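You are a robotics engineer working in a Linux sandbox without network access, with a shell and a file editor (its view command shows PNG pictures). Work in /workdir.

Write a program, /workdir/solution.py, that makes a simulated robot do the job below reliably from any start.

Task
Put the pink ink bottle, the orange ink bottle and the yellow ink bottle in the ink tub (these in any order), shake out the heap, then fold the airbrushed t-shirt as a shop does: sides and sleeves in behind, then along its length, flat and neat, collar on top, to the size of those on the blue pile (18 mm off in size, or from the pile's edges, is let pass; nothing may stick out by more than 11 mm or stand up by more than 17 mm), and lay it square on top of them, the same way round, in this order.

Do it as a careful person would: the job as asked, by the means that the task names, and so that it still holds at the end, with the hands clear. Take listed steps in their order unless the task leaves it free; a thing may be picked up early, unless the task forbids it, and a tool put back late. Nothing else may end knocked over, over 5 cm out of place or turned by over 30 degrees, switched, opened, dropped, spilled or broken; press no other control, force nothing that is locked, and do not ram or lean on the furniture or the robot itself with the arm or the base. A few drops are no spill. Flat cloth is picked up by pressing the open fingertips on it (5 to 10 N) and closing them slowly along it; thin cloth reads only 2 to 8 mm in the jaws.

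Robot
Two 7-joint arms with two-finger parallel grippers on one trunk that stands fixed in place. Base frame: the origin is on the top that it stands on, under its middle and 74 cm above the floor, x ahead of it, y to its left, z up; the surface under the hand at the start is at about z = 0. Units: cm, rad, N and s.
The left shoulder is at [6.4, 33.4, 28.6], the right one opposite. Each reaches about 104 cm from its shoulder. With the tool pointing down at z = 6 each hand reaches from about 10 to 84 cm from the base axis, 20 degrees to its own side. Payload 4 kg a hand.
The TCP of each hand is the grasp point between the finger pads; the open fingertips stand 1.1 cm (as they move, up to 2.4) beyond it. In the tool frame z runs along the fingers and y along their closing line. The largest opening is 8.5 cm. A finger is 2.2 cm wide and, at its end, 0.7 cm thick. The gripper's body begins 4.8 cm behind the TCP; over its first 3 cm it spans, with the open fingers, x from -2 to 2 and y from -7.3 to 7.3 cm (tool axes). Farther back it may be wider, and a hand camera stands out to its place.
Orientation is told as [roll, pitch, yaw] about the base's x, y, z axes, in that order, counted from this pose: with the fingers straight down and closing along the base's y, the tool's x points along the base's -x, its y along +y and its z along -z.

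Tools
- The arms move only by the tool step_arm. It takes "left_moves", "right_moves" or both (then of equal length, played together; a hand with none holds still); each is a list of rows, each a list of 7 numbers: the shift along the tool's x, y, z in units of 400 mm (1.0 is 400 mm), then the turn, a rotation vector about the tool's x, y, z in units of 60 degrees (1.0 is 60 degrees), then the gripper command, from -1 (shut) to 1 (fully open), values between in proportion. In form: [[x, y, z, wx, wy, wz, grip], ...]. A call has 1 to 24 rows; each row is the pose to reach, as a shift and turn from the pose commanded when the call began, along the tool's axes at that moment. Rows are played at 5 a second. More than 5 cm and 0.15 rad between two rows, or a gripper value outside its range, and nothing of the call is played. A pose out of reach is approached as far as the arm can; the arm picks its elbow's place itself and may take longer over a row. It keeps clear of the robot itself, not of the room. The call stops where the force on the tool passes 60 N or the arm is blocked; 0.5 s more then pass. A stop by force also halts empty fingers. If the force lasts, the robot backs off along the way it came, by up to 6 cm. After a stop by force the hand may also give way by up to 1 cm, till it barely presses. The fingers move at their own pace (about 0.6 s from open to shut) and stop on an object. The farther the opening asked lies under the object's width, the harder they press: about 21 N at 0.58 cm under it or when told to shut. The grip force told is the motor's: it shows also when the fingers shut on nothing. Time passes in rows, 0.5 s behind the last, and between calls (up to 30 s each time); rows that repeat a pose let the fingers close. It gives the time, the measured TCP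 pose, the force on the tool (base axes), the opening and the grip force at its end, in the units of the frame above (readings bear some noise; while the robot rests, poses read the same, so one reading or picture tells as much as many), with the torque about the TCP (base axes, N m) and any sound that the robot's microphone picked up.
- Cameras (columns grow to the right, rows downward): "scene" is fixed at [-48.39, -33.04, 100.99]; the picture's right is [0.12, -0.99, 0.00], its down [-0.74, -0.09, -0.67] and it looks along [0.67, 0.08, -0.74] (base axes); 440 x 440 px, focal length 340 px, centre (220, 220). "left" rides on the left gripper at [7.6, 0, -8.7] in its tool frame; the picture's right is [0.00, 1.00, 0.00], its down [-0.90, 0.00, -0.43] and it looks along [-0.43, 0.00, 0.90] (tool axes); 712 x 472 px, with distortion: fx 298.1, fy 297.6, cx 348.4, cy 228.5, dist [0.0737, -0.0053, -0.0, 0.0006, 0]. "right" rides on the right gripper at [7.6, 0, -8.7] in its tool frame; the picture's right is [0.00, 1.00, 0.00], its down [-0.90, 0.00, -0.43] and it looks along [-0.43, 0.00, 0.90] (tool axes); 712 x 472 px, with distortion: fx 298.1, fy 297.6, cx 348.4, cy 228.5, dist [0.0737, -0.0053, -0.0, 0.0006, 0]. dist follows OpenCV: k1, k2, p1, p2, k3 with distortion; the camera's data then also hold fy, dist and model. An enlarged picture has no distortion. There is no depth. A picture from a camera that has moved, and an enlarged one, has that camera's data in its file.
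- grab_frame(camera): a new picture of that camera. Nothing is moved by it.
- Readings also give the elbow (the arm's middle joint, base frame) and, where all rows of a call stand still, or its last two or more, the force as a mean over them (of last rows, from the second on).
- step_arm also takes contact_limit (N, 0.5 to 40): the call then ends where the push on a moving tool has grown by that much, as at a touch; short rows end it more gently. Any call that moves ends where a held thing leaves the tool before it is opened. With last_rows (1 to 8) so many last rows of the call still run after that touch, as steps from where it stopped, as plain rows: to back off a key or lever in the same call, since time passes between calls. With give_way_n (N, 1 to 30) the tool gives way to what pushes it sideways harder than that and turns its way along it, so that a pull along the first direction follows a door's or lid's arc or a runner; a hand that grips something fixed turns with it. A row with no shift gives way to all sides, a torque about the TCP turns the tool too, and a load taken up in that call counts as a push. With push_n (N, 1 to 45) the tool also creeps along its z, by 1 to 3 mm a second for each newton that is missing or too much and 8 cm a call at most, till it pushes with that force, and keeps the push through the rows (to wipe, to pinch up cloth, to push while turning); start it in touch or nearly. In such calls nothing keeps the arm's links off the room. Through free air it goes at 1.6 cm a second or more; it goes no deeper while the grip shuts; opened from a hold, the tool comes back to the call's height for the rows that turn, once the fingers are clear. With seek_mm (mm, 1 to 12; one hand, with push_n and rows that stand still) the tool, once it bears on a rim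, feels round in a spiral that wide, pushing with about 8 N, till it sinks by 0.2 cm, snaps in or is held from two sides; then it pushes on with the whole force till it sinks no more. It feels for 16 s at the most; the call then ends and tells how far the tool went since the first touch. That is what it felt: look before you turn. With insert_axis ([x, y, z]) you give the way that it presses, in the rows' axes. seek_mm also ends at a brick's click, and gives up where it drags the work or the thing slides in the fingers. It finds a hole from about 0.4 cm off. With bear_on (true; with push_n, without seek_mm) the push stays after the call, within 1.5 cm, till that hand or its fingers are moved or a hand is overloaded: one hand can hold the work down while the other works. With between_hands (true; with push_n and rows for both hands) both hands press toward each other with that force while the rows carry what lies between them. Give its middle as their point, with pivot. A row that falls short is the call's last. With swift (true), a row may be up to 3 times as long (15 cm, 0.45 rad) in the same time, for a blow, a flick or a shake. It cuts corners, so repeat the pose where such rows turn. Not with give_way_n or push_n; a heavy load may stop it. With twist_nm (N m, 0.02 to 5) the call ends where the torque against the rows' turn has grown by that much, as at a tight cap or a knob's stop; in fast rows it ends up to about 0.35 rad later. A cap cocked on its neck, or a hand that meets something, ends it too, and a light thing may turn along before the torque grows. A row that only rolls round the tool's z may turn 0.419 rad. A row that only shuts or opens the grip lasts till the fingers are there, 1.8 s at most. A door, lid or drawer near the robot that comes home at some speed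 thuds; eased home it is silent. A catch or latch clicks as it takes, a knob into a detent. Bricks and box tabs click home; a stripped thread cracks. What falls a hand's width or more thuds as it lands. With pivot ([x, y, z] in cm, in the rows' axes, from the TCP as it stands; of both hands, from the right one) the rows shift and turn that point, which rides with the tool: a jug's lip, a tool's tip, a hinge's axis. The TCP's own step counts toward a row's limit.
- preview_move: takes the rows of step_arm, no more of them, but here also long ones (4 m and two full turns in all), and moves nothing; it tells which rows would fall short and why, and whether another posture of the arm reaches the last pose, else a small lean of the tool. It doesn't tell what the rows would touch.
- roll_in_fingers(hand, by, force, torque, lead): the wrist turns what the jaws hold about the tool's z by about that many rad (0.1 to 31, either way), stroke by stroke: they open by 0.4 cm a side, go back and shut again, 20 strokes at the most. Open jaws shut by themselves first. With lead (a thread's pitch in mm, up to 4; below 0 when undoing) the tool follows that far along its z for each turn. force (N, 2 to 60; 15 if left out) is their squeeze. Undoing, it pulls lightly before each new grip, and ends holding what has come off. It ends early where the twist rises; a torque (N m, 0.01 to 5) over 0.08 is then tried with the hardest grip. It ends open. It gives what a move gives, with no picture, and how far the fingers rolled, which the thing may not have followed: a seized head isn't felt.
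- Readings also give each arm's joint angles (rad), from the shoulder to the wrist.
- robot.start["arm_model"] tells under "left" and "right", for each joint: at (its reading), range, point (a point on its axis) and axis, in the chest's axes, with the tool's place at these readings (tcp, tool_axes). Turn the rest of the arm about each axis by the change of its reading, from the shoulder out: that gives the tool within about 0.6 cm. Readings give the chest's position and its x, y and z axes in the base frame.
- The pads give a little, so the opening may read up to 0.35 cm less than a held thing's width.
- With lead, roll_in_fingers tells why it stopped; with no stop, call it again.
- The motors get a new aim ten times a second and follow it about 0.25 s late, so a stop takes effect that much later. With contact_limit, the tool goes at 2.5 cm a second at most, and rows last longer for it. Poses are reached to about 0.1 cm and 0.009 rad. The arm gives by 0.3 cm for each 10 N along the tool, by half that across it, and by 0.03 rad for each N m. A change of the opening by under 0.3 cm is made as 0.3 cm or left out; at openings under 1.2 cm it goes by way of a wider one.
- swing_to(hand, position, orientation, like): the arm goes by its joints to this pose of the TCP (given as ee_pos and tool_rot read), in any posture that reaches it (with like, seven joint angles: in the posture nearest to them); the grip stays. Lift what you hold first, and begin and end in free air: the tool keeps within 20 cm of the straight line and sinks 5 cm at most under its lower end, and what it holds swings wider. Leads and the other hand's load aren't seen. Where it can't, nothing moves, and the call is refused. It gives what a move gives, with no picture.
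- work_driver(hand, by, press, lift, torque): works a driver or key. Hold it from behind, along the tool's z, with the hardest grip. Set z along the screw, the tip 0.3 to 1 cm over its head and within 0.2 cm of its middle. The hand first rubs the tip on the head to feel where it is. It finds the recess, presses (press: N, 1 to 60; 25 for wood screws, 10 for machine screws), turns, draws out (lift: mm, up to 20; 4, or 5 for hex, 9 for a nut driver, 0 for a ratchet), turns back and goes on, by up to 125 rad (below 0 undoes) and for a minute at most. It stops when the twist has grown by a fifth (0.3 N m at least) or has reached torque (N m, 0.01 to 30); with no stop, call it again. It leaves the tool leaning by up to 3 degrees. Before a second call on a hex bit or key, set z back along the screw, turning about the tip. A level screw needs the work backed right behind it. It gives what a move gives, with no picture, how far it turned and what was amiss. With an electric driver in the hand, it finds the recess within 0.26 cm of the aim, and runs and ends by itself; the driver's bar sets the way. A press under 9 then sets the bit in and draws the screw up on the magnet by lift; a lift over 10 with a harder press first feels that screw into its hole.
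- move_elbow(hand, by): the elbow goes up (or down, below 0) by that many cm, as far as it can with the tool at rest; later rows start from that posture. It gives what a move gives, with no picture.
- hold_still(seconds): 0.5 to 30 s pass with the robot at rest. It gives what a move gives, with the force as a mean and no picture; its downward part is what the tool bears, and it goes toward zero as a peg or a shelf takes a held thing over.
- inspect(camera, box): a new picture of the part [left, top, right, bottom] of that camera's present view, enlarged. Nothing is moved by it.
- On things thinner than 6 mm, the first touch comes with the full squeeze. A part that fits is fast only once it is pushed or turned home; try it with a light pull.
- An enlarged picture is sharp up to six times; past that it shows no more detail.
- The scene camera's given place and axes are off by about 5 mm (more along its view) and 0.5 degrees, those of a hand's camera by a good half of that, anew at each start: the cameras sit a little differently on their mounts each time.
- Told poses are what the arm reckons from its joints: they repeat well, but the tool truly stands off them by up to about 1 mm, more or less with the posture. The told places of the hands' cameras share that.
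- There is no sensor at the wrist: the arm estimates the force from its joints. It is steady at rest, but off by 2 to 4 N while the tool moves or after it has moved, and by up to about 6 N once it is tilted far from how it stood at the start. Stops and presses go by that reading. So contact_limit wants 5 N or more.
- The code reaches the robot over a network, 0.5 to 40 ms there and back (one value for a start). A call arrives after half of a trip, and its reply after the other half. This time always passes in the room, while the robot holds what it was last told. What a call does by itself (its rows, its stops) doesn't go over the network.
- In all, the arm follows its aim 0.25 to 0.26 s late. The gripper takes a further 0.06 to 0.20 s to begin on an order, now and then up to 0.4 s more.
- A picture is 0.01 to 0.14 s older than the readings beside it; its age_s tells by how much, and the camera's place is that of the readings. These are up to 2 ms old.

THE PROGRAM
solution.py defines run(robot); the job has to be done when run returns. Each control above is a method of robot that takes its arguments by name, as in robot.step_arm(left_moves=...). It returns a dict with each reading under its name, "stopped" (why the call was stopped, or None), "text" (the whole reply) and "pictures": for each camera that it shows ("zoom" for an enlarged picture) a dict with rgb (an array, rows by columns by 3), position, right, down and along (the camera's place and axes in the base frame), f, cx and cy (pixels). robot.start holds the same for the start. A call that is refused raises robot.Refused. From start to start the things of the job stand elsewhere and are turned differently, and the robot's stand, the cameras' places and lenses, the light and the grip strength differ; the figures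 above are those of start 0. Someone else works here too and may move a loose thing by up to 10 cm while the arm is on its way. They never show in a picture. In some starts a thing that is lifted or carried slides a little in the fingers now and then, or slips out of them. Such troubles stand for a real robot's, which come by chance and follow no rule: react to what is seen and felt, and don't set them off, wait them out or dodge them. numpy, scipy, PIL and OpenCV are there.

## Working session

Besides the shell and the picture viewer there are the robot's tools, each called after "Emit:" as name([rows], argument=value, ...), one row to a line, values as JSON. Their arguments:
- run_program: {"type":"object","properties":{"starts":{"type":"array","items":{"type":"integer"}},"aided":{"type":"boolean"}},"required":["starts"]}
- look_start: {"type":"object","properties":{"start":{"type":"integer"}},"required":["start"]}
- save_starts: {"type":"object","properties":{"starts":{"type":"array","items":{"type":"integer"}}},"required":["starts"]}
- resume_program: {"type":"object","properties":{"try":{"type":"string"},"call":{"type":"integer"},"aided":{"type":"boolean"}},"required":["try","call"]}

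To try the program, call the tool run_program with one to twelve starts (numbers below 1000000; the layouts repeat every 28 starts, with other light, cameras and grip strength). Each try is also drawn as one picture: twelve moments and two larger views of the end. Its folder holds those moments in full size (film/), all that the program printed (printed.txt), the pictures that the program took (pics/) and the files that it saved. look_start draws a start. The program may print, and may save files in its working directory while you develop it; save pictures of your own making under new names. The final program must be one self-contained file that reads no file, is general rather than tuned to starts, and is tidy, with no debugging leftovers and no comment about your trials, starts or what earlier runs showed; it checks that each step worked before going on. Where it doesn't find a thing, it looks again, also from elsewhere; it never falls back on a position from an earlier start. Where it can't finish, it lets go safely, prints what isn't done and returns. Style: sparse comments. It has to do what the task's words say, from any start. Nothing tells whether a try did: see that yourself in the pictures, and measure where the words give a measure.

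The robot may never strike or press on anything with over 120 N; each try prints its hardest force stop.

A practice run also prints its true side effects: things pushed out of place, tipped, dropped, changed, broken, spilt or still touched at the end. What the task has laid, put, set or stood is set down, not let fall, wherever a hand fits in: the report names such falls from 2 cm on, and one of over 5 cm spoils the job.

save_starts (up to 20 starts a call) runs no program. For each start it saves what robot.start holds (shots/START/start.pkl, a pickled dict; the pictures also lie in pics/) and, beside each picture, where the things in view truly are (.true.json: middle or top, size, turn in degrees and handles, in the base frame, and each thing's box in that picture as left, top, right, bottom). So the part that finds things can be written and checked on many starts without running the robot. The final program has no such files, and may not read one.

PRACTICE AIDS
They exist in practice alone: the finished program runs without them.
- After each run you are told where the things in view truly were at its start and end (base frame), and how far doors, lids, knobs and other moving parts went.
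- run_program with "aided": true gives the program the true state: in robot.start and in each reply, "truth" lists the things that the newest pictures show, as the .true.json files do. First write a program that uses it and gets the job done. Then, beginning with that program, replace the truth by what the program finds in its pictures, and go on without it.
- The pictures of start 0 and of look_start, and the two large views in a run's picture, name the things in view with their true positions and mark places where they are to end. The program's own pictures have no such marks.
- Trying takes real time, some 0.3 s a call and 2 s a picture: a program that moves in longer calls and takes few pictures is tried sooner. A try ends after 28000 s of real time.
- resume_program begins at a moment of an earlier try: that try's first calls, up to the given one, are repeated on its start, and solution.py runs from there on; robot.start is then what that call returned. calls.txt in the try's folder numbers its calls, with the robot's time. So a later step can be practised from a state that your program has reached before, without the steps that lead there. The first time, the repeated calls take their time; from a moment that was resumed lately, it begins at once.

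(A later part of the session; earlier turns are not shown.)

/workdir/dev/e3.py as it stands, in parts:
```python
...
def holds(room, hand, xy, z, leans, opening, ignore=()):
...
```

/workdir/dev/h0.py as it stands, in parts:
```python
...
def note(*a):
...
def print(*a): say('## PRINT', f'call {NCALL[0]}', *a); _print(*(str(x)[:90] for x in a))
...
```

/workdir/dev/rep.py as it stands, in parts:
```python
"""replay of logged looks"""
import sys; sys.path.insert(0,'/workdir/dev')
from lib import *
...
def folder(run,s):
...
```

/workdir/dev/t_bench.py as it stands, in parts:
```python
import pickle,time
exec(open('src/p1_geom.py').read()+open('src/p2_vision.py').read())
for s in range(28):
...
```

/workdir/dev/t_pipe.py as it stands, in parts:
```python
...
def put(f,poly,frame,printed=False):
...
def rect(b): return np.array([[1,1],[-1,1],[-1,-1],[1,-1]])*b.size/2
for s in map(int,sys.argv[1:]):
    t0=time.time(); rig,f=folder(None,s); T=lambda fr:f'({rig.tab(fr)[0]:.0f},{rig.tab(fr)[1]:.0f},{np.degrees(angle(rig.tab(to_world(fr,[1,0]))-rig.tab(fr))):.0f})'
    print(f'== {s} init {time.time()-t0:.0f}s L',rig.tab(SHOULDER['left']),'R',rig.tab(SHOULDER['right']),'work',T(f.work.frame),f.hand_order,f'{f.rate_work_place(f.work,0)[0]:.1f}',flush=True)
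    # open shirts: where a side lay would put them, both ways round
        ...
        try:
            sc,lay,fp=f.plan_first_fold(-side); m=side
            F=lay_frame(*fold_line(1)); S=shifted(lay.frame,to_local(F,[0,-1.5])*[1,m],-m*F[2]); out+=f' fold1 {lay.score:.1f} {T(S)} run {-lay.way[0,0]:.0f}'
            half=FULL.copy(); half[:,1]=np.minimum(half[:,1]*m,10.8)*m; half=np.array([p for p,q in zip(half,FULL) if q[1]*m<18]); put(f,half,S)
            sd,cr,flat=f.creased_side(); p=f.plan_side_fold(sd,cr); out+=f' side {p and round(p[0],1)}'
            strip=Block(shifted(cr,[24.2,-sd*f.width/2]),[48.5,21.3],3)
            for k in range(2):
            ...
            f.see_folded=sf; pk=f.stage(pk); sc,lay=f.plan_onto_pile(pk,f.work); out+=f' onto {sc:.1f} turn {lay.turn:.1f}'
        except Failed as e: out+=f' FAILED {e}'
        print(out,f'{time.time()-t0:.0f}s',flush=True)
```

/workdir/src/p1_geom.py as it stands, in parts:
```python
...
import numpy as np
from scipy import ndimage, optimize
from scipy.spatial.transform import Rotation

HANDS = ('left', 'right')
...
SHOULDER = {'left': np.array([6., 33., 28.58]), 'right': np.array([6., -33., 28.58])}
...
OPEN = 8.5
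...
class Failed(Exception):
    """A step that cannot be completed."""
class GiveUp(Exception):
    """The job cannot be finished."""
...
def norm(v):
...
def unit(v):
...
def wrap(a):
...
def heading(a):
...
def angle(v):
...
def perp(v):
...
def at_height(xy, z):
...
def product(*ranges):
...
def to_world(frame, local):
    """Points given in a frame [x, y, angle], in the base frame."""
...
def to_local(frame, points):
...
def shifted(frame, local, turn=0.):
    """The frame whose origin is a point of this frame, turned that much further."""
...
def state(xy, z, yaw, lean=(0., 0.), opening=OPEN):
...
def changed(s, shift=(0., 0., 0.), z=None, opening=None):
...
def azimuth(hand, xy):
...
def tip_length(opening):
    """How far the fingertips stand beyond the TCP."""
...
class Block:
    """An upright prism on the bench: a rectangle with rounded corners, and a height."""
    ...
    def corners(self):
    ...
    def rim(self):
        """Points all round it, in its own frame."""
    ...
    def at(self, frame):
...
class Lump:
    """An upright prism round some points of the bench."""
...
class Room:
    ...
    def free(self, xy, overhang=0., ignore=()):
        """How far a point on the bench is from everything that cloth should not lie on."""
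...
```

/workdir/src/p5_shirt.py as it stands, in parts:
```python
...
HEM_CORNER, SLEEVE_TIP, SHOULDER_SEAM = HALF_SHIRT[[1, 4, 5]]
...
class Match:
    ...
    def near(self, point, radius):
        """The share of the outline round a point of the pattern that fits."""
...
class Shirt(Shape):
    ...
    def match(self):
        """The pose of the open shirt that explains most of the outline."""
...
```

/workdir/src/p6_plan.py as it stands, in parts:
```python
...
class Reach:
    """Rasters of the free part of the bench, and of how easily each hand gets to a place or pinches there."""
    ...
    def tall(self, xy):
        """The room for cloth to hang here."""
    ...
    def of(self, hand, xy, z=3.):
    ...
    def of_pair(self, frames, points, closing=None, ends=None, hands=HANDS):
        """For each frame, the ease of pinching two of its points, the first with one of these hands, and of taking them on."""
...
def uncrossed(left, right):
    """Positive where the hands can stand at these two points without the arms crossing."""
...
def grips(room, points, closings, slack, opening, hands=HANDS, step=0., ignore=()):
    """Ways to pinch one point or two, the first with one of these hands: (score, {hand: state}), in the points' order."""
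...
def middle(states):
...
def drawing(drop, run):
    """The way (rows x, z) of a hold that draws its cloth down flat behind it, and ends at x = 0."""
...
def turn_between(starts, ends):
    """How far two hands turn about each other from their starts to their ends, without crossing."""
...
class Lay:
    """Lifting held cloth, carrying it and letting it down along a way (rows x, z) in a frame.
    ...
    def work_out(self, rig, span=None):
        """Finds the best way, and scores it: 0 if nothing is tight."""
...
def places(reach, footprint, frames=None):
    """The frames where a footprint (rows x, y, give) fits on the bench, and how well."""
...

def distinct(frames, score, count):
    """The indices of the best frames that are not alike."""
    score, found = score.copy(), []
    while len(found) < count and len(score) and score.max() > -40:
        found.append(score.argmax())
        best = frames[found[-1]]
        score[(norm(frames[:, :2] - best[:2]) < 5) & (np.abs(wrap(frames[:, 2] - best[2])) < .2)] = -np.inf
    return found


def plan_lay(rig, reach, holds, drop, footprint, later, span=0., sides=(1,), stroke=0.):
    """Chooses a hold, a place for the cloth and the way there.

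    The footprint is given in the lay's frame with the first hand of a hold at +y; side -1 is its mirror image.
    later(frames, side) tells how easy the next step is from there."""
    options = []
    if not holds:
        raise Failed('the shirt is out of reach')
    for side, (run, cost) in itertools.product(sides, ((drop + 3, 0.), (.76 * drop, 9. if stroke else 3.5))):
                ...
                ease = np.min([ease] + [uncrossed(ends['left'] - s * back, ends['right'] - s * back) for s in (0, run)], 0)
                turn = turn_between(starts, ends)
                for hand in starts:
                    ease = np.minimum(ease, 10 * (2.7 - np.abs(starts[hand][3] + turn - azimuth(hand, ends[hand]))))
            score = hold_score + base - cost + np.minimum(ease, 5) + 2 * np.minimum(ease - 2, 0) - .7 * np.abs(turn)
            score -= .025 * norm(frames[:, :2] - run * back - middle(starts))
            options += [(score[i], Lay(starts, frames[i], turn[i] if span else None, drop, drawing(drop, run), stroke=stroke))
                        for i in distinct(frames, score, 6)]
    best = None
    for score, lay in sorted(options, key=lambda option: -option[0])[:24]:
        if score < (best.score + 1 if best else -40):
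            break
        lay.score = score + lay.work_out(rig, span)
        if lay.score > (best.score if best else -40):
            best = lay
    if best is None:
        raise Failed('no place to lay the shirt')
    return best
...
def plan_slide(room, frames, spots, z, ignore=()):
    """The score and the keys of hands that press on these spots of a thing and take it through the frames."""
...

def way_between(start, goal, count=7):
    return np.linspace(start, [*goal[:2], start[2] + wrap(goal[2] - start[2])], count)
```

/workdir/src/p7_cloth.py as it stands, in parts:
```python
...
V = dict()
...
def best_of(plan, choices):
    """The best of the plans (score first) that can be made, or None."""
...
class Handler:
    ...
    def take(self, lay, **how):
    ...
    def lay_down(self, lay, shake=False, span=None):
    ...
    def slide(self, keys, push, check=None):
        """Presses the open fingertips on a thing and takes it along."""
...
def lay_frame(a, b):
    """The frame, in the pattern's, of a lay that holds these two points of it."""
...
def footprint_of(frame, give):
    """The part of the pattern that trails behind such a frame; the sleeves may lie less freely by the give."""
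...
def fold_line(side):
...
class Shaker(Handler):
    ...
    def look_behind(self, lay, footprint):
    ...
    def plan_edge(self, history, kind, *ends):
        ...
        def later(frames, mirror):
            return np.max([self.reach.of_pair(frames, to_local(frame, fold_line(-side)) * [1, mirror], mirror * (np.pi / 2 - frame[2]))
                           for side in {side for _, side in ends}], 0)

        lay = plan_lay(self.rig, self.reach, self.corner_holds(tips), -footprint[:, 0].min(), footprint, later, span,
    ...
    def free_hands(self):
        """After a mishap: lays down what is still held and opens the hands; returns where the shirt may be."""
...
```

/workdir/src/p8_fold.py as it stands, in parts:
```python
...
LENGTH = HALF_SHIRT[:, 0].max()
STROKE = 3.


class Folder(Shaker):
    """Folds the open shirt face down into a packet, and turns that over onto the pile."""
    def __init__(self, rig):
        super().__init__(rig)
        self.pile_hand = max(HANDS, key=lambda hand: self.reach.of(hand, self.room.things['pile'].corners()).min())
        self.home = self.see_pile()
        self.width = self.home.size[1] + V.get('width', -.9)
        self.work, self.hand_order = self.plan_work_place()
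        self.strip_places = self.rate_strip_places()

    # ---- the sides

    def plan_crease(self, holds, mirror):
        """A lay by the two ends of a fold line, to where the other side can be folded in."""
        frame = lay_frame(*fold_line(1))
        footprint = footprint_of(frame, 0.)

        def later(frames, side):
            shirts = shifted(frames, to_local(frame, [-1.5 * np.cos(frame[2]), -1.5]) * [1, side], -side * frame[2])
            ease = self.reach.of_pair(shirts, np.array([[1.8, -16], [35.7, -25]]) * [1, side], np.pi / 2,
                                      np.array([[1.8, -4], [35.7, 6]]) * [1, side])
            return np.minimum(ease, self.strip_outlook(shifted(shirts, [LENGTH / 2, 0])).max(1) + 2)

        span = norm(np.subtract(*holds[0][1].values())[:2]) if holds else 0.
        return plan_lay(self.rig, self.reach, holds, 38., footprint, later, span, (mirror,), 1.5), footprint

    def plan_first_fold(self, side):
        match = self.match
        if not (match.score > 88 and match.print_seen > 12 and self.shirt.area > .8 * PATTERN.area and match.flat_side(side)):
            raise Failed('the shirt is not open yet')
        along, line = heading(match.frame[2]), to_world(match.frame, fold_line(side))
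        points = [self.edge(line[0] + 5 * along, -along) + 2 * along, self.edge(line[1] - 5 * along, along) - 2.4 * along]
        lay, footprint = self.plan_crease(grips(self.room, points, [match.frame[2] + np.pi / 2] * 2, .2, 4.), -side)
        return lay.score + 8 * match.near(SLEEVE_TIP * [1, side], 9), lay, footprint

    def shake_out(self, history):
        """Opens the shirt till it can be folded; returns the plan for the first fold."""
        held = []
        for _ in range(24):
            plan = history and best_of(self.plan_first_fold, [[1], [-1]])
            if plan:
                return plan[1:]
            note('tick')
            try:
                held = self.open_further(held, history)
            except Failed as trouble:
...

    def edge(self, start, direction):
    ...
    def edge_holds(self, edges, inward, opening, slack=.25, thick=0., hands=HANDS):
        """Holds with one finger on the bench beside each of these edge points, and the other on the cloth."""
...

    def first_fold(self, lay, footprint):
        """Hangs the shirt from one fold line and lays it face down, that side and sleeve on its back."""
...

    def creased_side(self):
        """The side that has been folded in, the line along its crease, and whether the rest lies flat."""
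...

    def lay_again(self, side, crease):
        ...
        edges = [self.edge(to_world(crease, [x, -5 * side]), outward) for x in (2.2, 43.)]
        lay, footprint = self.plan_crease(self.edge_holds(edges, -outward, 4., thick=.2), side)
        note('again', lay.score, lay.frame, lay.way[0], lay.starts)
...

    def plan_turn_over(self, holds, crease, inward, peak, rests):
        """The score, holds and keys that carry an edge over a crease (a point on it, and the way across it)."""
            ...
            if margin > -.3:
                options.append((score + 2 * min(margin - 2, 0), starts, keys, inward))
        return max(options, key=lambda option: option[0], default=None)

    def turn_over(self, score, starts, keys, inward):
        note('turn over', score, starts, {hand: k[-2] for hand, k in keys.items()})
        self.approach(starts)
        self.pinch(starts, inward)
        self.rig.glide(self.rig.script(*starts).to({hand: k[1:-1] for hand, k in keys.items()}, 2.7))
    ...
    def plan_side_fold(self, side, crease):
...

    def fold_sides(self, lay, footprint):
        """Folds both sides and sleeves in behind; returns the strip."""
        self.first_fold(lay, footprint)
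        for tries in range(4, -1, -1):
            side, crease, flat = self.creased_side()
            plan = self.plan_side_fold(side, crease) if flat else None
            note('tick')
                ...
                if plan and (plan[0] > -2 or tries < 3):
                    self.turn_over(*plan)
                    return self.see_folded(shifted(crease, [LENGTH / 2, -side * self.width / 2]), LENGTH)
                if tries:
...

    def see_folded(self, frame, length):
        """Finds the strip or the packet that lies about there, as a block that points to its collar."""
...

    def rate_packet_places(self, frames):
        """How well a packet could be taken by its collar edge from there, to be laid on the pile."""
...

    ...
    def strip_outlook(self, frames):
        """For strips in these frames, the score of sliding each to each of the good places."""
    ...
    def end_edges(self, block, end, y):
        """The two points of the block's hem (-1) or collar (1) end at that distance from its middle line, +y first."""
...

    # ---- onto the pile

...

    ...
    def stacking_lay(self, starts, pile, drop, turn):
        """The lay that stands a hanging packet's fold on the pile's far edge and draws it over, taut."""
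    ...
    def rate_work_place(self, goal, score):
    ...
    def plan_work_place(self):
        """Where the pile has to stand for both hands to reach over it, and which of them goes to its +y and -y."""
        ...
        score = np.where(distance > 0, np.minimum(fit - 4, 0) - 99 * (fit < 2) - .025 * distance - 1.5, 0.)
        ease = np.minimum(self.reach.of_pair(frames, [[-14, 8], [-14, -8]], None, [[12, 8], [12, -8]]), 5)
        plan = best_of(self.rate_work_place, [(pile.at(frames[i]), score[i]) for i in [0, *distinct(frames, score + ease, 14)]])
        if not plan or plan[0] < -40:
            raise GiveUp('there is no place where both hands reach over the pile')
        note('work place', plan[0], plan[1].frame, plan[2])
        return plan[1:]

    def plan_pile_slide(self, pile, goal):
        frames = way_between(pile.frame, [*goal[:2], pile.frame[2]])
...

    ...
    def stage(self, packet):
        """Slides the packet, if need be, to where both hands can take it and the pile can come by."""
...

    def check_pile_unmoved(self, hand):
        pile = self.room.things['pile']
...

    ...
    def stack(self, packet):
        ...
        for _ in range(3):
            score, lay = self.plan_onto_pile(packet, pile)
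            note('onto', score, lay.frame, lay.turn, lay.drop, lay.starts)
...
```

View /tmp/a.png

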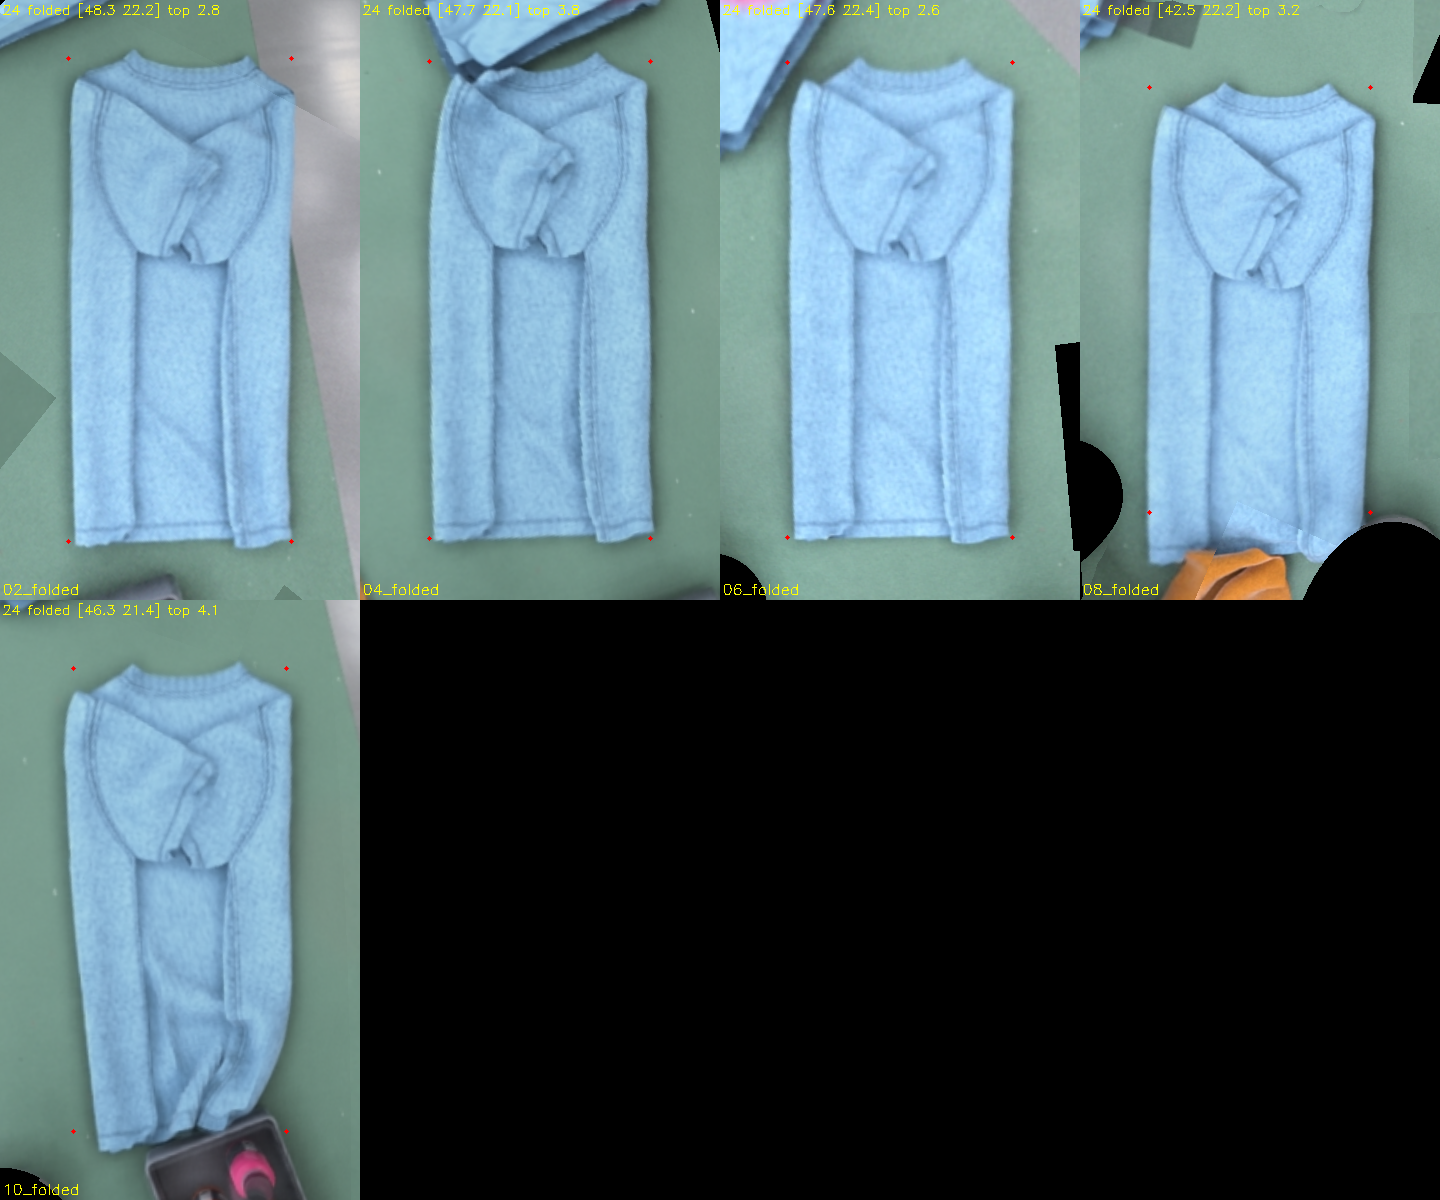

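```bash
cd /workdir; cp -r src /tmp/src_021; python - <<'E'
import re
def sub(path, a, b, n=1):
    s=open(path).read(); assert s.count(a)>=1, (path,a); s=s.replace(a,b) if n==0 else s.replace(a,b,n); open(path,'w').write(s)
def between(path, a, b, new):
    s=open(path).read(); i=s.index(a); j=s.index(b,i) if b else len(s); open(path,'w').write(s[:i]+new+s[j:])
sub('src/p1_geom.py','from scipy import ndimage, optimize\n','from scipy import ndimage, optimize, sparse, spatial\nfrom scipy.sparse.csgraph import dijkstra\n')
P='src/p6_plan.py'
between(P,'def distinct(','def plan_lay(','''def distinct(frames, score, count, apart=5.):
    """The indices of the best frames that are not alike."""
    score, found = score.copy(), []
    while len(found) < count and len(score) and score.max() > -40:
        found.append(score.argmax())
        best = frames[found[-1]]
        score[(norm(frames[:, :2] - best[:2]) < apart) & (np.abs(wrap(frames[:, 2] - best[2])) < apart / 25)] = -np.inf
    return found


''')
between(P,'def way_between(',None,'''class Routes:
    """The ways on which hands that press on some spots of a flat thing can slide it to a goal: (frame, score)."""
    LINK = 3.8

    def __init__(self, reach, frames, fit, spots, goals):
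        self.room, self.spots = reach.room, spots
        ease = np.concatenate([reach.of_pair(frames, spots, hands=[hand]) if len(spots) == 2 else reach.of(hand, frames)
                               for hand in HANDS])
        fit, layers = np.tile(fit, 2), np.repeat([0, 1], len(frames))
        usable = (ease > 0) & (fit > -3.5)
        self.frames, self.layers = np.tile(frames, (2, 1))[usable], layers[usable]
        toll = (1 + np.maximum(3 - fit, 0) + .7 * np.maximum(5 - ease, 0))[usable]
        points, count = self.embedded(self.frames, self.layers), len(self.frames)
        self.tree = spatial.cKDTree(points)
        i, j = self.tree.query_pairs(self.LINK, output_type='ndarray').T
        links = [(i, j, .006 * norm(points[i] - points[j]) * (toll[i] + toll[j]) + .8 * (self.layers[i] != self.layers[j]))]
        for (goal, score), layer in itertools.product(goals, (0, 1)):
            distance, node = self.tree.query(self.embedded(goal, layer))
            if distance < 1:
                links.append(([count], [node], [max(6 - score, .01)]))
        i, j, weight = map(np.concatenate, zip(*links))
        graph = sparse.csr_matrix((weight, (i, j)), (count + 1, count + 1))
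        self.cost, self.following = dijkstra(graph, False, count, True)

    def embedded(self, frames, layers):
        return at_height(frames, layers * (self.LINK - .05))[..., [0, 1, 2, 2, 2]] * [1, 1, 1, 0, 0] + np.concatenate(
            [0 * frames, 14 * heading(frames[..., 2])], -1)

    def entry(self, frames, count=1):
        """For each frame, the score of the best route from there, and its first node."""
        distance, nodes = np.concatenate([self.tree.query(self.embedded(frames, layer), np.arange(count) + 1, distance_upper_bound=14)
                                          for layer in (0, 1)], -1)
        nodes = nodes.astype(int)
        score = np.maximum(5 - self.cost[nodes] - .25 * distance, -30.)
        return score.max(-1), np.take_along_axis(nodes, score.argmax(-1)[..., None], -1)[..., 0]

    def leg(self, frame):
        """The keys of the next slide from a frame, and where that ends."""
        score, node = self.entry(frame, 200)
        if score <= -30:
            raise Failed('the shirt cannot be slid anywhere')
        nodes = [node]
        while self.following[nodes[-1]] < len(self.frames) and self.layers[self.following[nodes[-1]]] == self.layers[node]:
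            nodes.append(self.following[nodes[-1]])
        way = np.vstack([frame, self.frames[nodes]])
        way[:, 2] = np.unwrap(way[:, 2])
        for _ in range(8):
            way[1:-1] = (way[:-2] + 2 * way[1:-1] + way[2:]) / 4
        options = []
        for share in (1., .75, .5, .3):
            part = way[:max(2, round(share * len(way)))]
            part = part[np.unique(np.linspace(0, len(part) - 1, 10).round().astype(int))]
            score, keys = plan_slide(self.room, part, self.spots, 1.2)
            options.append((score + 8 * share, keys, part[-1]))
        score, keys, end = max(options, key=lambda option: option[0])
        if score < -20:
            raise Failed('the shirt cannot be slid on')
        return keys, end
''')
sub(P,'''        return at_height(frames, layers * (self.LINK - .05))[..., [0, 1, 2, 2, 2]] * [1, 1, 1, 0, 0] + np.concatenate(
            [0 * frames, 14 * heading(frames[..., 2])], -1)
''','''        return np.concatenate([at_height(frames, layers * (self.LINK - .05)), 14 * heading(frames[..., 2])], -1)
''')
P='src/p8_fold.py'
between(P,"        self.work, self.hand_order = self.plan_work_place()\n        self.strip_places","    # ---- the sides",'''        self.plan_ahead()

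    def plan_ahead(self):
        """Works back from the pile to the places where the packet and the strip have to lie."""
        self.work, self.hand_order = self.plan_work_place()
        packet, strip = (Block([0, 0, 0], [length, self.width], 3.) for length in (LENGTH / 2, LENGTH))
        self.packet_routes = self.routes(packet, [[0, 0]], self.rate_packet_places, self.plan_onto_pile)
        self.strip_routes = self.routes(strip, [[-16, 0], [16, 0]], self.rate_strip_places, self.plan_length_fold)

    def routes(self, block, spots, rate, plan):
        frames, fit = places(self.reach, at_height(block.rim(), 0.))
        goals = frames[distinct(frames, rate(frames) + np.minimum(fit - 2, 0), 24, 11.)]
        plans = [best_of(plan, [(block.at(goal), False)]) for goal in goals]
        goals = [(goal, plan[0]) for goal, plan in zip(goals, plans) if plan]
        note('goals', [(goal.round(1).tolist(), round(score, 1)) for goal, score in goals])
        if not goals:
            raise GiveUp('there is no place to fold the shirt')
        return Routes(self.reach, frames, fit, spots, goals)

    def bring(self, block, routes, plan):
        """Slides the folded shirt until the next step is easy; returns it and the plan for that step."""
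        for moves in range(7):
            here = best_of(plan, [[block]])
            note('bring', plan.__name__, block.frame, here and here[0], routes.entry(block.frame, 200)[0])
            if here and here[0] > min(1., routes.entry(block.frame, 200)[0] - 1) - moves:
                return block, here[1:]
            note('tick')
            try:
                keys, frame = routes.leg(block.frame)
                note('leg', frame, {hand: k[0] for hand, k in keys.items()})
                self.slide(keys, 7.5, self.check_unmoved)
            except Missed:
                frame = block.frame
            except Failed:
                if here:
                    return block, here[1:]
                raise
            block = self.see_folded(frame, LENGTH if block.size[0] > .7 * LENGTH else LENGTH / 2)
        raise Failed('the shirt could not be slid into reach')

''')
sub(P,"return np.minimum(ease, self.strip_outlook(shifted(shirts, [LENGTH / 2, 0])).max(1) + 2)","return np.minimum(ease, self.strip_routes.entry(shifted(shirts, [LENGTH / 2, 0]))[0] + 5)")
sub(P,'''                options.append((score + 2 * min(margin - 2, 0), starts, keys, inward))
        return max(options, key=lambda option: option[0], default=None)

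    def turn_over(self, score, starts, keys, inward):
        note('turn over', score, starts,''','''                options.append((score + 2 * min(margin - 2, 0), starts, keys, inward))
        if not options:
            raise Failed('the hands cannot make that fold')
        return max(options, key=lambda option: option[0])

    def turn_over(self, starts, keys, inward):
        note('turn over', starts,''')
sub(P,"plan = self.plan_side_fold(side, crease) if flat else None","plan = flat and best_of(self.plan_side_fold, [(side, crease)])")
sub(P,"                    self.turn_over(*plan)\n                    return self.see_folded(shifted(crease","                    self.turn_over(*plan[1:])\n                    return self.see_folded(shifted(crease")
between(P,"    def rate_packet_places(","    # ---- onto the pile",'''    def end_edges(self, block, end, y, seen):
        """The two points of the block's hem (-1) or collar (1) end at that distance from its middle line, +y first."""
        if not seen:
            return to_world(block.frame, product([end * block.size[0] / 2], [y, -y]))
        return [self.edge(to_world(block.frame, [end * (block.size[0] / 2 - 8), side * y]), end * heading(block.frame[2]))
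                for side in (1, -1)]

    def rate_strip_places(self, frames):
        ease = self.reach.of_pair(frames, [[-23, 8.5], [-23, -8.5]], 0., [[26, 8.5], [26, -8.5]])
        return np.minimum(ease, self.packet_routes.entry(shifted(frames, [LENGTH / 4, 0]))[0] + 6)

    def plan_length_fold(self, strip, seen=True):
        along, edges = heading(strip.frame[2]), self.end_edges(strip, -1, strip.size[1] / 2 - 2.3, seen)
        crease = to_world(strip.frame, [-V.get('len_loop', .9), 0])
        return self.plan_turn_over(self.edge_holds(edges, along, 4., thick=.3), crease, along, .6, (1.6, 1.6))

    def fold_length(self, strip):
        """Turns the hem over onto the shoulders; returns the packet."""
        for _ in range(4):
            strip, plan = self.bring(strip, self.strip_routes, self.plan_length_fold)
            try:
                self.turn_over(*plan)
                return self.see_folded(shifted(strip.frame, [LENGTH / 4, 0]), LENGTH / 2)
            except Missed as trouble:
                print('Looking at the shirt again:', trouble)
                self.free_hands()
                strip = self.see_folded(strip.frame, LENGTH)
        raise Failed('the shirt could not be folded along its length')

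''')
between(P,"    def plan_pile_slide(","    def check_pile_unmoved(",'''    def pile_gaps(self, pile, shift):
        """The frames of the pile on a straight way, and the room round it in each."""
        frames = np.linspace(pile.frame, pile.frame + [*shift, 0], 7)
        return frames, self.room.free(to_world(frames[:, None], pile.rim()), ignore=('pile',)).min(1)

    def plan_pile_slide(self, pile, goal):
        frames, gaps = self.pile_gaps(pile, goal[:2] - pile.xy)
        score, keys = plan_slide(self.room, frames, [[0, 0]], pile.height + .4, ('pile',))
        if gaps.min() < min(gaps[0], 1.5) or score < -20:
            raise Failed('the pile cannot be slid there')
        return score, keys

    def plan_push(self, pile, shift):
        """The score and the keys of the hand that best pushes the pile that far by the foot of one of its sides."""
        way, gaps = unit(shift), self.pile_gaps(pile, shift)[1]
        if gaps.min() < min(gaps[[0, -1]].min(), 1.) - .3 or gaps[-1] < -3:
            return -99., None
        face = pile.xy - way * (np.abs(to_local([0, 0, pile.frame[2]], way)) @ pile.size / 2 + 1)
        tips, tip, options = np.linspace(face - 2.5 * way, face + shift, 6), tip_length(OPEN), []
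        flip, tilt = product([0, np.pi], [.12, .25, .4, .55, .7]).T[..., None]
        ignore = [name for name in self.room.things if name.startswith(('pile', 'rag'))]
        for hand in HANDS:
            yaw = azimuth(hand, tips[3]) + wrap(angle(way) + flip - azimuth(hand, tips[3]))
            keys = state(tips - tip * np.sin(tilt)[..., None] * way, .7 + tip * np.cos(tilt) + .9 * np.sin(tilt), yaw, tilt[..., None] * way)
            margin = self.room.margin(hand, np.hstack([keys, changed(keys[:, [0, -1]], (0, 0, 9))]), ignore=ignore).min(1)
            margin = np.minimum(margin, self.room.margin(hand, keys[:, 0], ignore=('pile',)) + 3)
            score = np.minimum(margin - 3, 0) - 99 * (margin < 0) - 4 * np.abs(tilt[:, 0] - .4)
            options.append((score.max(), {hand: keys[score.argmax()]}))
        return max(options, key=lambda option: option[0])

    def plan_pushes(self, pile, goal):
        """The best way back by pushes along the goal's axes: its score, and the shift and keys of its first push."""
        parts = np.diag(-to_local(goal, pile.xy)) @ np.array([heading(goal[2]), perp(heading(goal[2]))])
        for shares in (product([1], [1]), product([.7, .4], [1]), product([.7, .4], [.7, .4])):
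            options = []
            for (one, two), (a, b) in itertools.product((parts, parts[::-1]), shares):
                legs = [leg for leg in (a * one, b * two, (1 - a) * one, (1 - b) * two) if norm(leg) > 1.4]
                plans = [self.plan_push(pile.at(pile.frame + [*sum(legs[:i], np.zeros(2)), 0]), leg) for i, leg in enumerate(legs)]
                if legs and min(score for score, _ in plans) > -40:
                    options.append((min(score for score, _ in plans) - .5 * len(legs) + .01 * norm(legs[-1]), legs[0], plans[0][1]))
            if options:
                return max(options, key=lambda option: option[0])
        raise Failed('the pile cannot be pushed back')

    def rate_packet_places(self, frames):
        """How well a packet could be taken by its collar edge from there, to be laid on the pile."""
        ease = self.reach.of_pair(frames, [[10, 8], [10, -8]], 0., hands=self.hand_order[1:])
        turn = np.abs(wrap(frames[:, 2] + np.pi - self.work.frame[2]))
        ease = np.min([ease, self.off_lane(frames), 2 * self.reach.free(to_world(frames, [13.5, 0]))], 0)
        return np.minimum(ease, 5) - 5 * np.maximum(turn - 1.6, 0) - .5 * turn - .02 * norm(frames[:, :2] - self.work.xy)

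    def off_lane(self, frames):
        """How far packets in these frames lie from the pile's way to the work place."""
        lane = Lump(np.vstack([self.home.corners(), self.work.corners()]), 0.)
        return lane.distance(to_world(frames[..., None, :], self.home.rim())).min(-1)

    def plan_onto_pile(self, packet, seen=True, pile=None):
        """A lay by both shoulders, all layers, that turns the packet over onto the pile at the work place."""
        if pile is None and self.off_lane(packet.frame) < 1:
            raise Failed('the shirt lies in the way of the pile')
        along, y, opening = heading(packet.frame[2]), packet.size[1] / 2 - V.get('top_y', 2.8), V.get('top_opening', 5.6)
        edges = self.end_edges(packet, 1, y, seen)
        drop = to_local(packet.frame, edges)[:, 0].mean() + packet.size[0] / 2 - opening + .7
        options, old, pile = [], self.room.things['pile'], pile or self.work
        self.room.things['pile'] = pile
        for score, starts in self.edge_holds(edges, -along, opening, .3, V.get('top_step', 1.8), self.hand_order[1:]):
            ends = {hand: to_world(pile.frame, [0, side * y]) for hand, side in zip(starts, (-1, 1))}
            lay = self.stacking_lay(starts, pile, drop, turn_between(starts, ends))
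            options.append((score + lay.work_out(self.rig), lay))
        self.room.things['pile'] = old
        if not options or max(score for score, _ in options) < -40:
            raise Failed('the shirt cannot be brought to the pile')
        return max(options, key=lambda option: option[0])

''')
sub(P,'''            self.work, self.hand_order = self.plan_work_place()
        packet = self.stage(packet)
''','''            self.home, self.reach = self.room.things['pile'], Reach(self.room)
            self.plan_ahead()
        packet, _ = self.bring(packet, self.packet_routes, self.plan_onto_pile)
''')
sub(P,"score, lay = self.plan_onto_pile(packet, pile)","score, lay = self.plan_onto_pile(packet, True, pile)")
sub(P,"        ease = np.minimum(self.reach.of_pair(frames, [[-14, 8], [-14, -8]], None, [[12, 8], [12, -8]]), 5)\n","""        ease = np.minimum(self.reach.of_pair(frames, [[-14, 8], [-14, -8]], None, [[12, 8], [12, -8]]), 5)
        for i in np.flatnonzero(score + ease > -12)[1:]:
            gaps = self.pile_gaps(pile, frames[i, :2] - pile.xy)[1]
            score[i] -= 99 * (gaps.min() < min(gaps[0], 1.5))
""")
s=open('dev/t_pipe.py').read()
i=s.index("            strip=Block(shifted(cr")
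j=s.index("        except Failed as e: out")
s=s[:i]+'''            strip=Block(shifted(cr,[24.2,-sd*f.width/2]),[48.5,21.3],3); f.slide=lambda *a:None
            def sf(fr,l):
                global out; b=Block(fr,[48.5,21.3] if l>35 else [23.6,22],3); put(f,rect(b),fr); out+=f'>{T(fr)}'; return b
            f.see_folded=sf; out+=' strip'; strip,_=f.bring(sf(strip.frame,48),f.strip_routes,f.plan_length_fold); out+=f' len {f.plan_length_fold(strip)[0]:.1f} packet'
            pk,_=f.bring(sf(shifted(strip.frame,[12.3,0]),24),f.packet_routes,f.plan_onto_pile); sc,lay=f.plan_onto_pile(pk); out+=f' onto {sc:.1f} turn {lay.turn:.1f}'
'''+s[j:]
s=s.replace("p=f.plan_side_fold(sd,cr)","p=best_of(f.plan_side_fold,[(sd,cr)])")
open('dev/t_pipe.py','w').write(s)
E
(timeout 560 python dev/t_pipe.py 17 0 5 2>&1 | tail -30) > /tmp/o1 & (timeout 560 python dev/t_pipe.py 24 3 2 2>&1 | tail -30) >/tmp/o2; wait; cat /tmp/o1 /tmp/o2
```

```text
== 17 init 57s L [136.  64.] R [70. 64.] work (52,36,-90) ('left', 'right') -3.8
 open (156,32,172) fold1 12.2 (159,24,180) run 41 side 4.2 strip>(135,24,-180)>(122,30,110)>(132,36,30) len 4.6 packet>(143,42,30)>(122,22,60) onto 1.9 turn 0.5 7s
 open (105,44,-22) fold1 6.3 (112,30,-10) run 41 side 4.2 strip>(135,25,-10)>(132,36,30) len 4.6 packet>(143,42,30)>(122,22,60) onto 1.9 turn 0.5 6s
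<string>:1380: RuntimeWarning: invalid value encountered in divide
== 0 init 46s L [126.  64.] R [60. 64.] work (58,36,-99) ('left', 'right') -1.3
 open (150,30,172) fold1 11.2 (149,24,180) run 41 side 4.2 strip>(125,23,-180)>(122,28,120)>(121,31,40) len -0.1 packet>(130,39,40)>(106,18,110) onto 2.4 turn -0.5 6s
 open (104,39,-12) fold1 10.5 (111,24,0) run 41 side 4.9 strip>(135,23,-0)>(118,38,10) len 4.6 packet>(130,40,10)>(106,18,110) onto 2.4 turn -0.5 7s
== 5 init 50s L [121.   68.8] R [55.  68.5] work (48,40,-94) ('left', 'right') -1.8
 open (148,30,172) fold1 11.8 (149,26,-180) run 41 side 3.9 strip>(125,26,180)>(118,28,120)>(120,36,44) len 3.7 packet>(129,45,44)>(124,18,120) onto 2.3 turn -0.6 6s
 open (102,37,-12) fold1 12.6 (107,26,-0) run 41 side 5.3 strip>(131,26,0)>(120,44,30) len 4.6 packet>(131,50,30)>(124,18,120) onto 2.3 turn -0.6 6s
== 24 init 39s L [60.8 15.9] R [107.5  62.6] work (42,61,-81) ('right', 'left') -1.7
 open (32,53,12) fold1 7.1 (31,60,0) run 41 side 4.0 strip>(55,61,0)>(54,58,-24)>(44,53,-100) len 4.5 packet>(42,40,-100)>(40,29,90) onto 3.3 turn 0.2 6s
 open (66,50,-152) fold1 8.6 (78,59,170) run 41 side 4.7 strip>(55,63,170) len 3.5 packet>(43,65,170)>(40,29,90) onto 3.3 turn 0.2 5s
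== 3 init 43s L [65. 31.] R [131.  31.] work (49,62,-98) ('right', 'left') -3.5
 open (110,58,2) fold1 2.6 (111,56,10) run 29 side 2.9 strip>(135,61,10) len 2.5 packet>(147,63,10)>(125,62,110) onto 2.0 turn -0.5 4s
 open (157,58,178) fold1 -9.1 (158,62,180) run 29 side -1.4 strip>(134,62,180)>(121,52,-130) len -8.0 packet>(114,43,-130)>(125,62,110) onto 2.0 turn -0.5 5s
== 2 init 53s L [60.5 25.3] R [106.7  72.4] work (18,62,-97) ('right', 'left') -1.8
 open (31,61,-8) FAILED no place to lay the shirt 1s
 open (63,60,-142) fold1 3.3 (79,66,180) run 41 side 0.8 strip>(55,67,180) len 1.4 packet>(43,67,180)>(51,53,60) onto 2.5 turn 0.4 4s
```

```bash
cd /workdir; cat > dev/ed.py <<'E'
def sub(path, a, b, n=1):
    path='/workdir/'+path; s=open(path).read(); assert s.count(a)>=1, (path,a); s=s.replace(a,b) if n==0 else s.replace(a,b,n); open(path,'w').write(s)
def between(path, a, b, new):
    path='/workdir/'+path; s=open(path).read(); i=s.index(a); j=s.index(b,i) if b else len(s); open(path,'w').write(s[:i]+new+s[j:])
P1,P2,P3,P4,P5,P6,P7,P8=('src/'+f for f in ('p1_geom.py','p2_vision.py','p3_rig.py','p4_things.py','p5_shirt.py','p6_plan.py','p7_cloth.py','p8_fold.py'))
E
python - <<'E'
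import sys; sys.path.insert(0,'/workdir/dev'); from ed import *
between(P6,'def plan_lay(','    best = None\n    for score, lay in sorted','''def lay_places(reach, orders, drop, footprint, later, span, side, stroke):
    """Yields the hands, the run, the frames and the scores of the lays that the rasters allow.

    The footprint is given in the lay's frame with the first of the hands at +y; side -1 is its mirror image.
    later(frames, side) tells how easy the next step is from there."""
    for run, cost in ((drop + 3, 0.), (.76 * drop, 14. if stroke else 3.5)):
        tracks = product(np.arange(-.6 * drop, stroke + 1, 5.), [-span / 2 - 1, span / 2 + 1], [30.])
        frames, base = places(reach, np.maximum(np.vstack([footprint * [1, side, 1], tracks]), [-run, -99, 0]))
        if not len(frames):
            continue
        ease, back = later(frames, side), heading(frames[:, 2])
        base = base - cost + np.minimum(ease, 5) - 5 + np.minimum(ease - 1, 0)
        for hands in orders:
            ends = {hand: to_world(frames, [0, sign * side * span / 2]) for hand, sign in zip(hands, (1, -1))}
            ease = [reach.of(hand, xy - share * run * back, z) for hand, xy in ends.items()
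                    for share, z in ((0, 3), (.55, .5 * drop), (1, drop + 6))]
            ease += [*reach.tall(np.linspace(ends[hands[0]], ends[hands[-1]], 9) - run * back)]
            if len(hands) == 2:
                ease += [uncrossed(ends['left'] - s * back, ends['right'] - s * back) for s in (0, run)]
            ease = np.min(ease, 0)
            yield hands, run, frames, ends, base + np.minimum(ease, 5) + 2 * np.minimum(ease - 2, 0)


def plan_lay(rig, reach, holds, drop, footprint, later, span=0., sides=(1,), stroke=0.):
    """Chooses a hold, a place for the cloth and the way there."""
    options, orders = [], sorted({tuple(starts) for _, starts in holds})
    if not holds:
        raise Failed('the shirt is out of reach')
    for side in sides:
        for hands, run, frames, ends, base in lay_places(reach, orders, drop, footprint, later, span, side, stroke):
            for hold_score, starts in (hold for hold in holds if tuple(hold[1]) == hands):
                score = base + hold_score - .025 * norm(frames[:, :2] - run * heading(frames[:, 2]) - middle(starts))
                if span:
                    turn = turn_between(starts, ends)
                    roll = np.max([np.abs(starts[hand][3] + turn - azimuth(hand, ends[hand])) for hand in hands], 0)
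                    score -= .7 * np.abs(turn) + 25 * np.maximum(roll - 2.4, 0)
                options += [(score[i], Lay(starts, frames[i], turn[i] if span else None, drop, drawing(drop, run), stroke=stroke))
                            for i in distinct(frames, score, 6)]
''')
sub(P6,'"""Yields the hands, the run, the frames and the scores of the lays that the rasters allow.','"""Yields the hands, the run, the frames, the hands\' ends and the scores of the lays that the rasters allow.')
sub(P7,'''            return np.max([self.reach.of_pair(frames, to_local(frame, fold_line(-side)) * [1, mirror], mirror * (np.pi / 2 - frame[2]))
                           for side in {side for _, side in ends}], 0)
''','''            return np.max([np.minimum(self.prospects[hand, side * mirror], self.reach.of_pair(
                frames, to_local(frame, fold_line(-side)) * [1, mirror], mirror * (np.pi / 2 - frame[2]), hands=[hand]))
                for side in {side for _, side in ends} for hand in HANDS], 0)
''')
between(P8,"    def plan_crease(","    def plan_first_fold(",'''    def rate_creased(self, frames, side):
        """How well the other side could be folded in, and the rest done, after a lay by a fold line to these frames."""
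        shirts = shifted(frames, to_local(CREASE_FRAME, [0, -1.5]) * [1, side], -side * CREASE_FRAME[2])
        ease = self.reach.of_pair(shirts, np.array([[1.8, -16], [35.7, -25]]) * [1, side], np.pi / 2,
                                  np.array([[1.8, -4], [35.7, 6]]) * [1, side])
        return np.minimum(ease, self.strip_routes.entry(shifted(shirts, [LENGTH / 2, 0]))[0] + 4)

    def rate_first_folds(self):
        """For the hand at the hem and the side of the lay, how far its best first fold falls short of the best of all."""
        scores = {(hand, side): -40. for hand in HANDS for side in (1, -1)}
        for side in (1, -1):
            for hands, *_, score in lay_places(self.reach, (HANDS, HANDS[::-1]), CREASE_DROP, CREASE_FOOTPRINT,
                                               self.rate_creased, 41.6, side, 1.5):
                scores[hands[0], side] = max(scores[hands[0], side], score.max())
        note('first folds', {k: round(v, 1) for k, v in scores.items()})
        return {key: 6 + .6 * (score - max(scores.values())) for key, score in scores.items()}

    def plan_crease(self, holds, side):
        """A lay by the two ends of a fold line, to where the other side can be folded in."""
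        span = norm(np.subtract(*holds[0][1].values())[:2]) if holds else 0.
        return plan_lay(self.rig, self.reach, holds, CREASE_DROP, CREASE_FOOTPRINT, self.rate_creased, span, (side,), 1.5)

''')
sub(P8,"STROKE = 3.\n","STROKE = 3.\nCREASE_FRAME, CREASE_DROP = lay_frame(*fold_line(1)), 38.\nCREASE_FOOTPRINT = footprint_of(CREASE_FRAME, 0.)\n")
sub(P8,"self.rate_strip_places, self.plan_length_fold)\n","self.rate_strip_places, self.plan_length_fold)\n        self.prospects = self.rate_first_folds()\n")
sub(P8,'''        lay, footprint = self.plan_crease(grips(self.room, points, [match.frame[2] + np.pi / 2] * 2, .2, 4.), -side)
        return lay.score + 8 * match.near(SLEEVE_TIP * [1, side], 9), lay, footprint
''','''        hands = [hand for hand in HANDS if self.prospects[hand, -side] > least]
        lay = self.plan_crease(grips(self.room, points, [match.frame[2] + np.pi / 2] * 2, .2, 4., hands), -side)
        return lay.score + 8 * match.near(SLEEVE_TIP * [1, side], 9), lay
''')
sub(P8,"def plan_first_fold(self, side):","def plan_first_fold(self, side, least):")
sub(P8,'''        held = []
        for _ in range(24):
            plan = history and best_of(self.plan_first_fold, [[1], [-1]])
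            if plan:
                return plan[1:]
''','''        held = []
        for count in range(24):
            plan = history and best_of(self.plan_first_fold, [(side, min(0, 14 - 2 * count)) for side in (1, -1)])
            if plan:
                return plan[1]
''')
between(P8,"    def first_fold(","    def creased_side(",'''    def lay_creased(self, lay, **how):
        """Hangs the shirt from a fold line and lays it face down, that side and sleeve on its back."""
        note('crease lay', lay.score, lay.frame, lay.way[0], lay.starts)
        self.take(lay, **how)
        self.lay_down(lay, shake=True)
        self.look_behind(lay, CREASE_FOOTPRINT)

''')
between(P8,"        lay, footprint = self.plan_crease(self.edge_holds(","    def plan_turn_over(",'''        self.lay_creased(self.plan_crease(self.edge_holds(edges, -outward, 4., thick=.2), side), toward=-outward)

''')
sub(P8,"def fold_sides(self, lay, footprint):","def fold_sides(self, lay):")
sub(P8,"        self.first_fold(lay, footprint)\n","        self.lay_creased(lay)\n")
sub(P6,'''        points, count = self.embedded''','''        points, count = self.embedded''')
sub('dev/t_pipe.py',"sc,lay,fp=f.plan_first_fold(-side)","sc,lay=f.plan_first_fold(-side,-99)")
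sub('dev/t_pipe.py',"f.hand_order,f'","f.hand_order,{k[0][0]+str(k[1]):round(v,1) for k,v in f.prospects.items()},f'")
E
cat > dev/t_q.py <<'E'
import sys; sys.path.insert(0,'/workdir/dev')
from rep import *
for s in map(int,sys.argv[1:]):
    t0=time.time()
    try: rig,f=folder(None,s)
    except Exception as e: print(s,'FAILED',repr(e),flush=True); continue
    T=lambda fr:f'({rig.tab(fr)[0]:.0f},{rig.tab(fr)[1]:.0f},{np.degrees(angle(rig.tab(to_world(fr,[1,0]))-rig.tab(fr))):.0f})'
    out=f"{s} {time.time()-t0:.0f}s L{rig.tab(SHOULDER['left']).round()} work {T(f.work.frame)} {f.rate_work_place(f.work,0)[0]:.1f}"
    for side in (1,-1):
        R={}
        for hands,run,frames,ends,score in lay_places(f.reach,(HANDS,HANDS[::-1]),CREASE_DROP,CREASE_FOOTPRINT,f.rate_creased,41.6,side,1.5):
            if score.max()>R.get(hands[0],[-99])[0]: R[hands[0]]=score.max(),run,frames[score.argmax()]
        for h,(sc,run,fr) in R.items(): out+=f' | {h[0]}{side:+d} {sc:.1f} r{run:.0f} {T(fr)}'
    print(out,flush=True)
E
(timeout 570 python dev/t_q.py 3 10 11 12 13 15 20 21 22 2>&1 | tail -30) > /tmp/o1 & (timeout 570 python dev/t_q.py 2 9 7 14 19 24 1 4 6 2>&1 | tail -30) >/tmp/o2; wait; cat /tmp/o1 /tmp/o2
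```

```text
3 45s L[65. 31.] work (49,62,-98) -3.5 | l+1 -7.4 r41 (133,78,90) | r+1 -11.2 r41 (131,40,-90) | l-1 4.8 r41 (135,40,-90) | r-1 -21.6 r41 (133,78,90)
10 47s L[66. 30.] work (68,56,-104) -3.1 | l+1 -6.3 r41 (134,78,90) | r+1 -52.5 r41 (132,40,-90) | l-1 5.5 r41 (132,40,-90) | r-1 -62.0 r41 (134,78,90)
11 42s L[65. 30.] work (54,57,-90) -1.6 | l+1 -7.4 r41 (134,78,90) | r+1 -53.1 r41 (60,40,-90) | l-1 4.8 r41 (132,39,-90) | r-1 -63.0 r29 (57,74,90)
12 41s L[64. 31.] work (61,62,-85) -1.4 | l+1 -6.0 r41 (133,79,90) | r+1 -14.5 r41 (131,40,-90) | l-1 5.3 r41 (131,40,-90) | r-1 -24.0 r41 (133,79,90)
13 FAILED GiveUp('there is no place where both hands reach over the pile')
15 44s L[64. 31.] work (55,64,-90) -1.6 | l+1 -6.3 r41 (134,79,90) | r+1 -52.5 r41 (130,40,-90) | l-1 5.5 r41 (132,40,-90) | r-1 -62.0 r41 (134,79,90)
20 48s L[65. 30.] work (48,57,-92) -2.8 | l+1 -7.7 r41 (134,78,90) | r+1 3.7 r41 (58,39,-90) | l-1 5.1 r41 (132,39,-90) | r-1 -5.6 r29 (56,74,90)
21 44s L[65. 30.] work (61,61,-84) -1.4 | l+1 -3.7 r41 (137,79,90) | r+1 -50.5 r41 (107,53,-160) | l-1 6.0 r41 (137,41,-90) | r-1 -59.2 r41 (139,79,90)
22 44s L[65. 30.] work (56,62,-107) -4.5 | l+1 -6.3 r41 (134,78,90) | r+1 -52.5 r41 (132,40,-90) | l-1 5.5 r41 (132,40,-90) | r-1 -62.0 r41 (134,78,90)
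2 46s L[61. 25.] work (18,62,-97) -1.8 | l+1 -40.7 r41 (41,51,-150) | r+1 5.9 r41 (49,29,-40) | l-1 -43.5 r41 (61,69,60) | r-1 -0.7 r41 (57,79,90)
9 44s L[61. 26.] work (17,55,-102) -2.2 | l+1 -41.4 r41 (39,50,-150) | r+1 1.5 r41 (55,34,-80) | l-1 -43.7 r41 (61,68,60) | r-1 -2.0 r41 (55,78,90)
7 31s L[65. 11.] work (61,65,-90) -1.4 | l+1 6.9 r41 (51,77,90) | r+1 8.5 r41 (55,39,-90) | l-1 9.0 r41 (61,33,-50) | r-1 7.6 r41 (57,73,80)
14 33s L[65. 11.] work (57,62,-88) -1.5 | l+1 6.5 r41 (57,72,80) | r+1 8.6 r41 (63,34,-60) | l-1 9.0 r41 (55,38,-90) | r-1 7.3 r41 (59,72,80)
19 44s L[65. 10.] work (18,58,-76) -2.0 | l+1 3.7 r41 (54,78,90) | r+1 5.0 r41 (56,32,-30) | l-1 9.0 r41 (62,32,-50) | r-1 5.8 r41 (58,72,80)
24 39s L[61. 16.] work (42,61,-81) -1.7 | l+1 3.9 r41 (54,73,90) | r+1 4.0 r41 (50,27,-40) | l-1 7.5 r41 (52,25,-60) | r-1 4.5 r41 (58,75,80)
1 51s L[131.  69.] work (56,40,-91) -2.2 | l+1 8.8 r41 (136,14,-90) | r+1 9.0 r41 (132,54,70) | l-1 8.9 r41 (134,56,80) | r-1 7.7 r41 (134,14,-90)
4 52s L[131.  68.] work (60,40,-90) -1.8 | l+1 8.4 r41 (134,14,-90) | r+1 9.0 r41 (130,54,70) | l-1 9.0 r41 (130,52,80) | r-1 7.0 r41 (134,14,-90)
6 47s L[132.  68.] work (56,40,-90) -2.3 | l+1 8.5 r41 (136,14,-90) | r+1 9.0 r41 (132,54,80) | l-1 9.0 r41 (134,54,80) | r-1 7.1 r41 (132,16,-100)
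```

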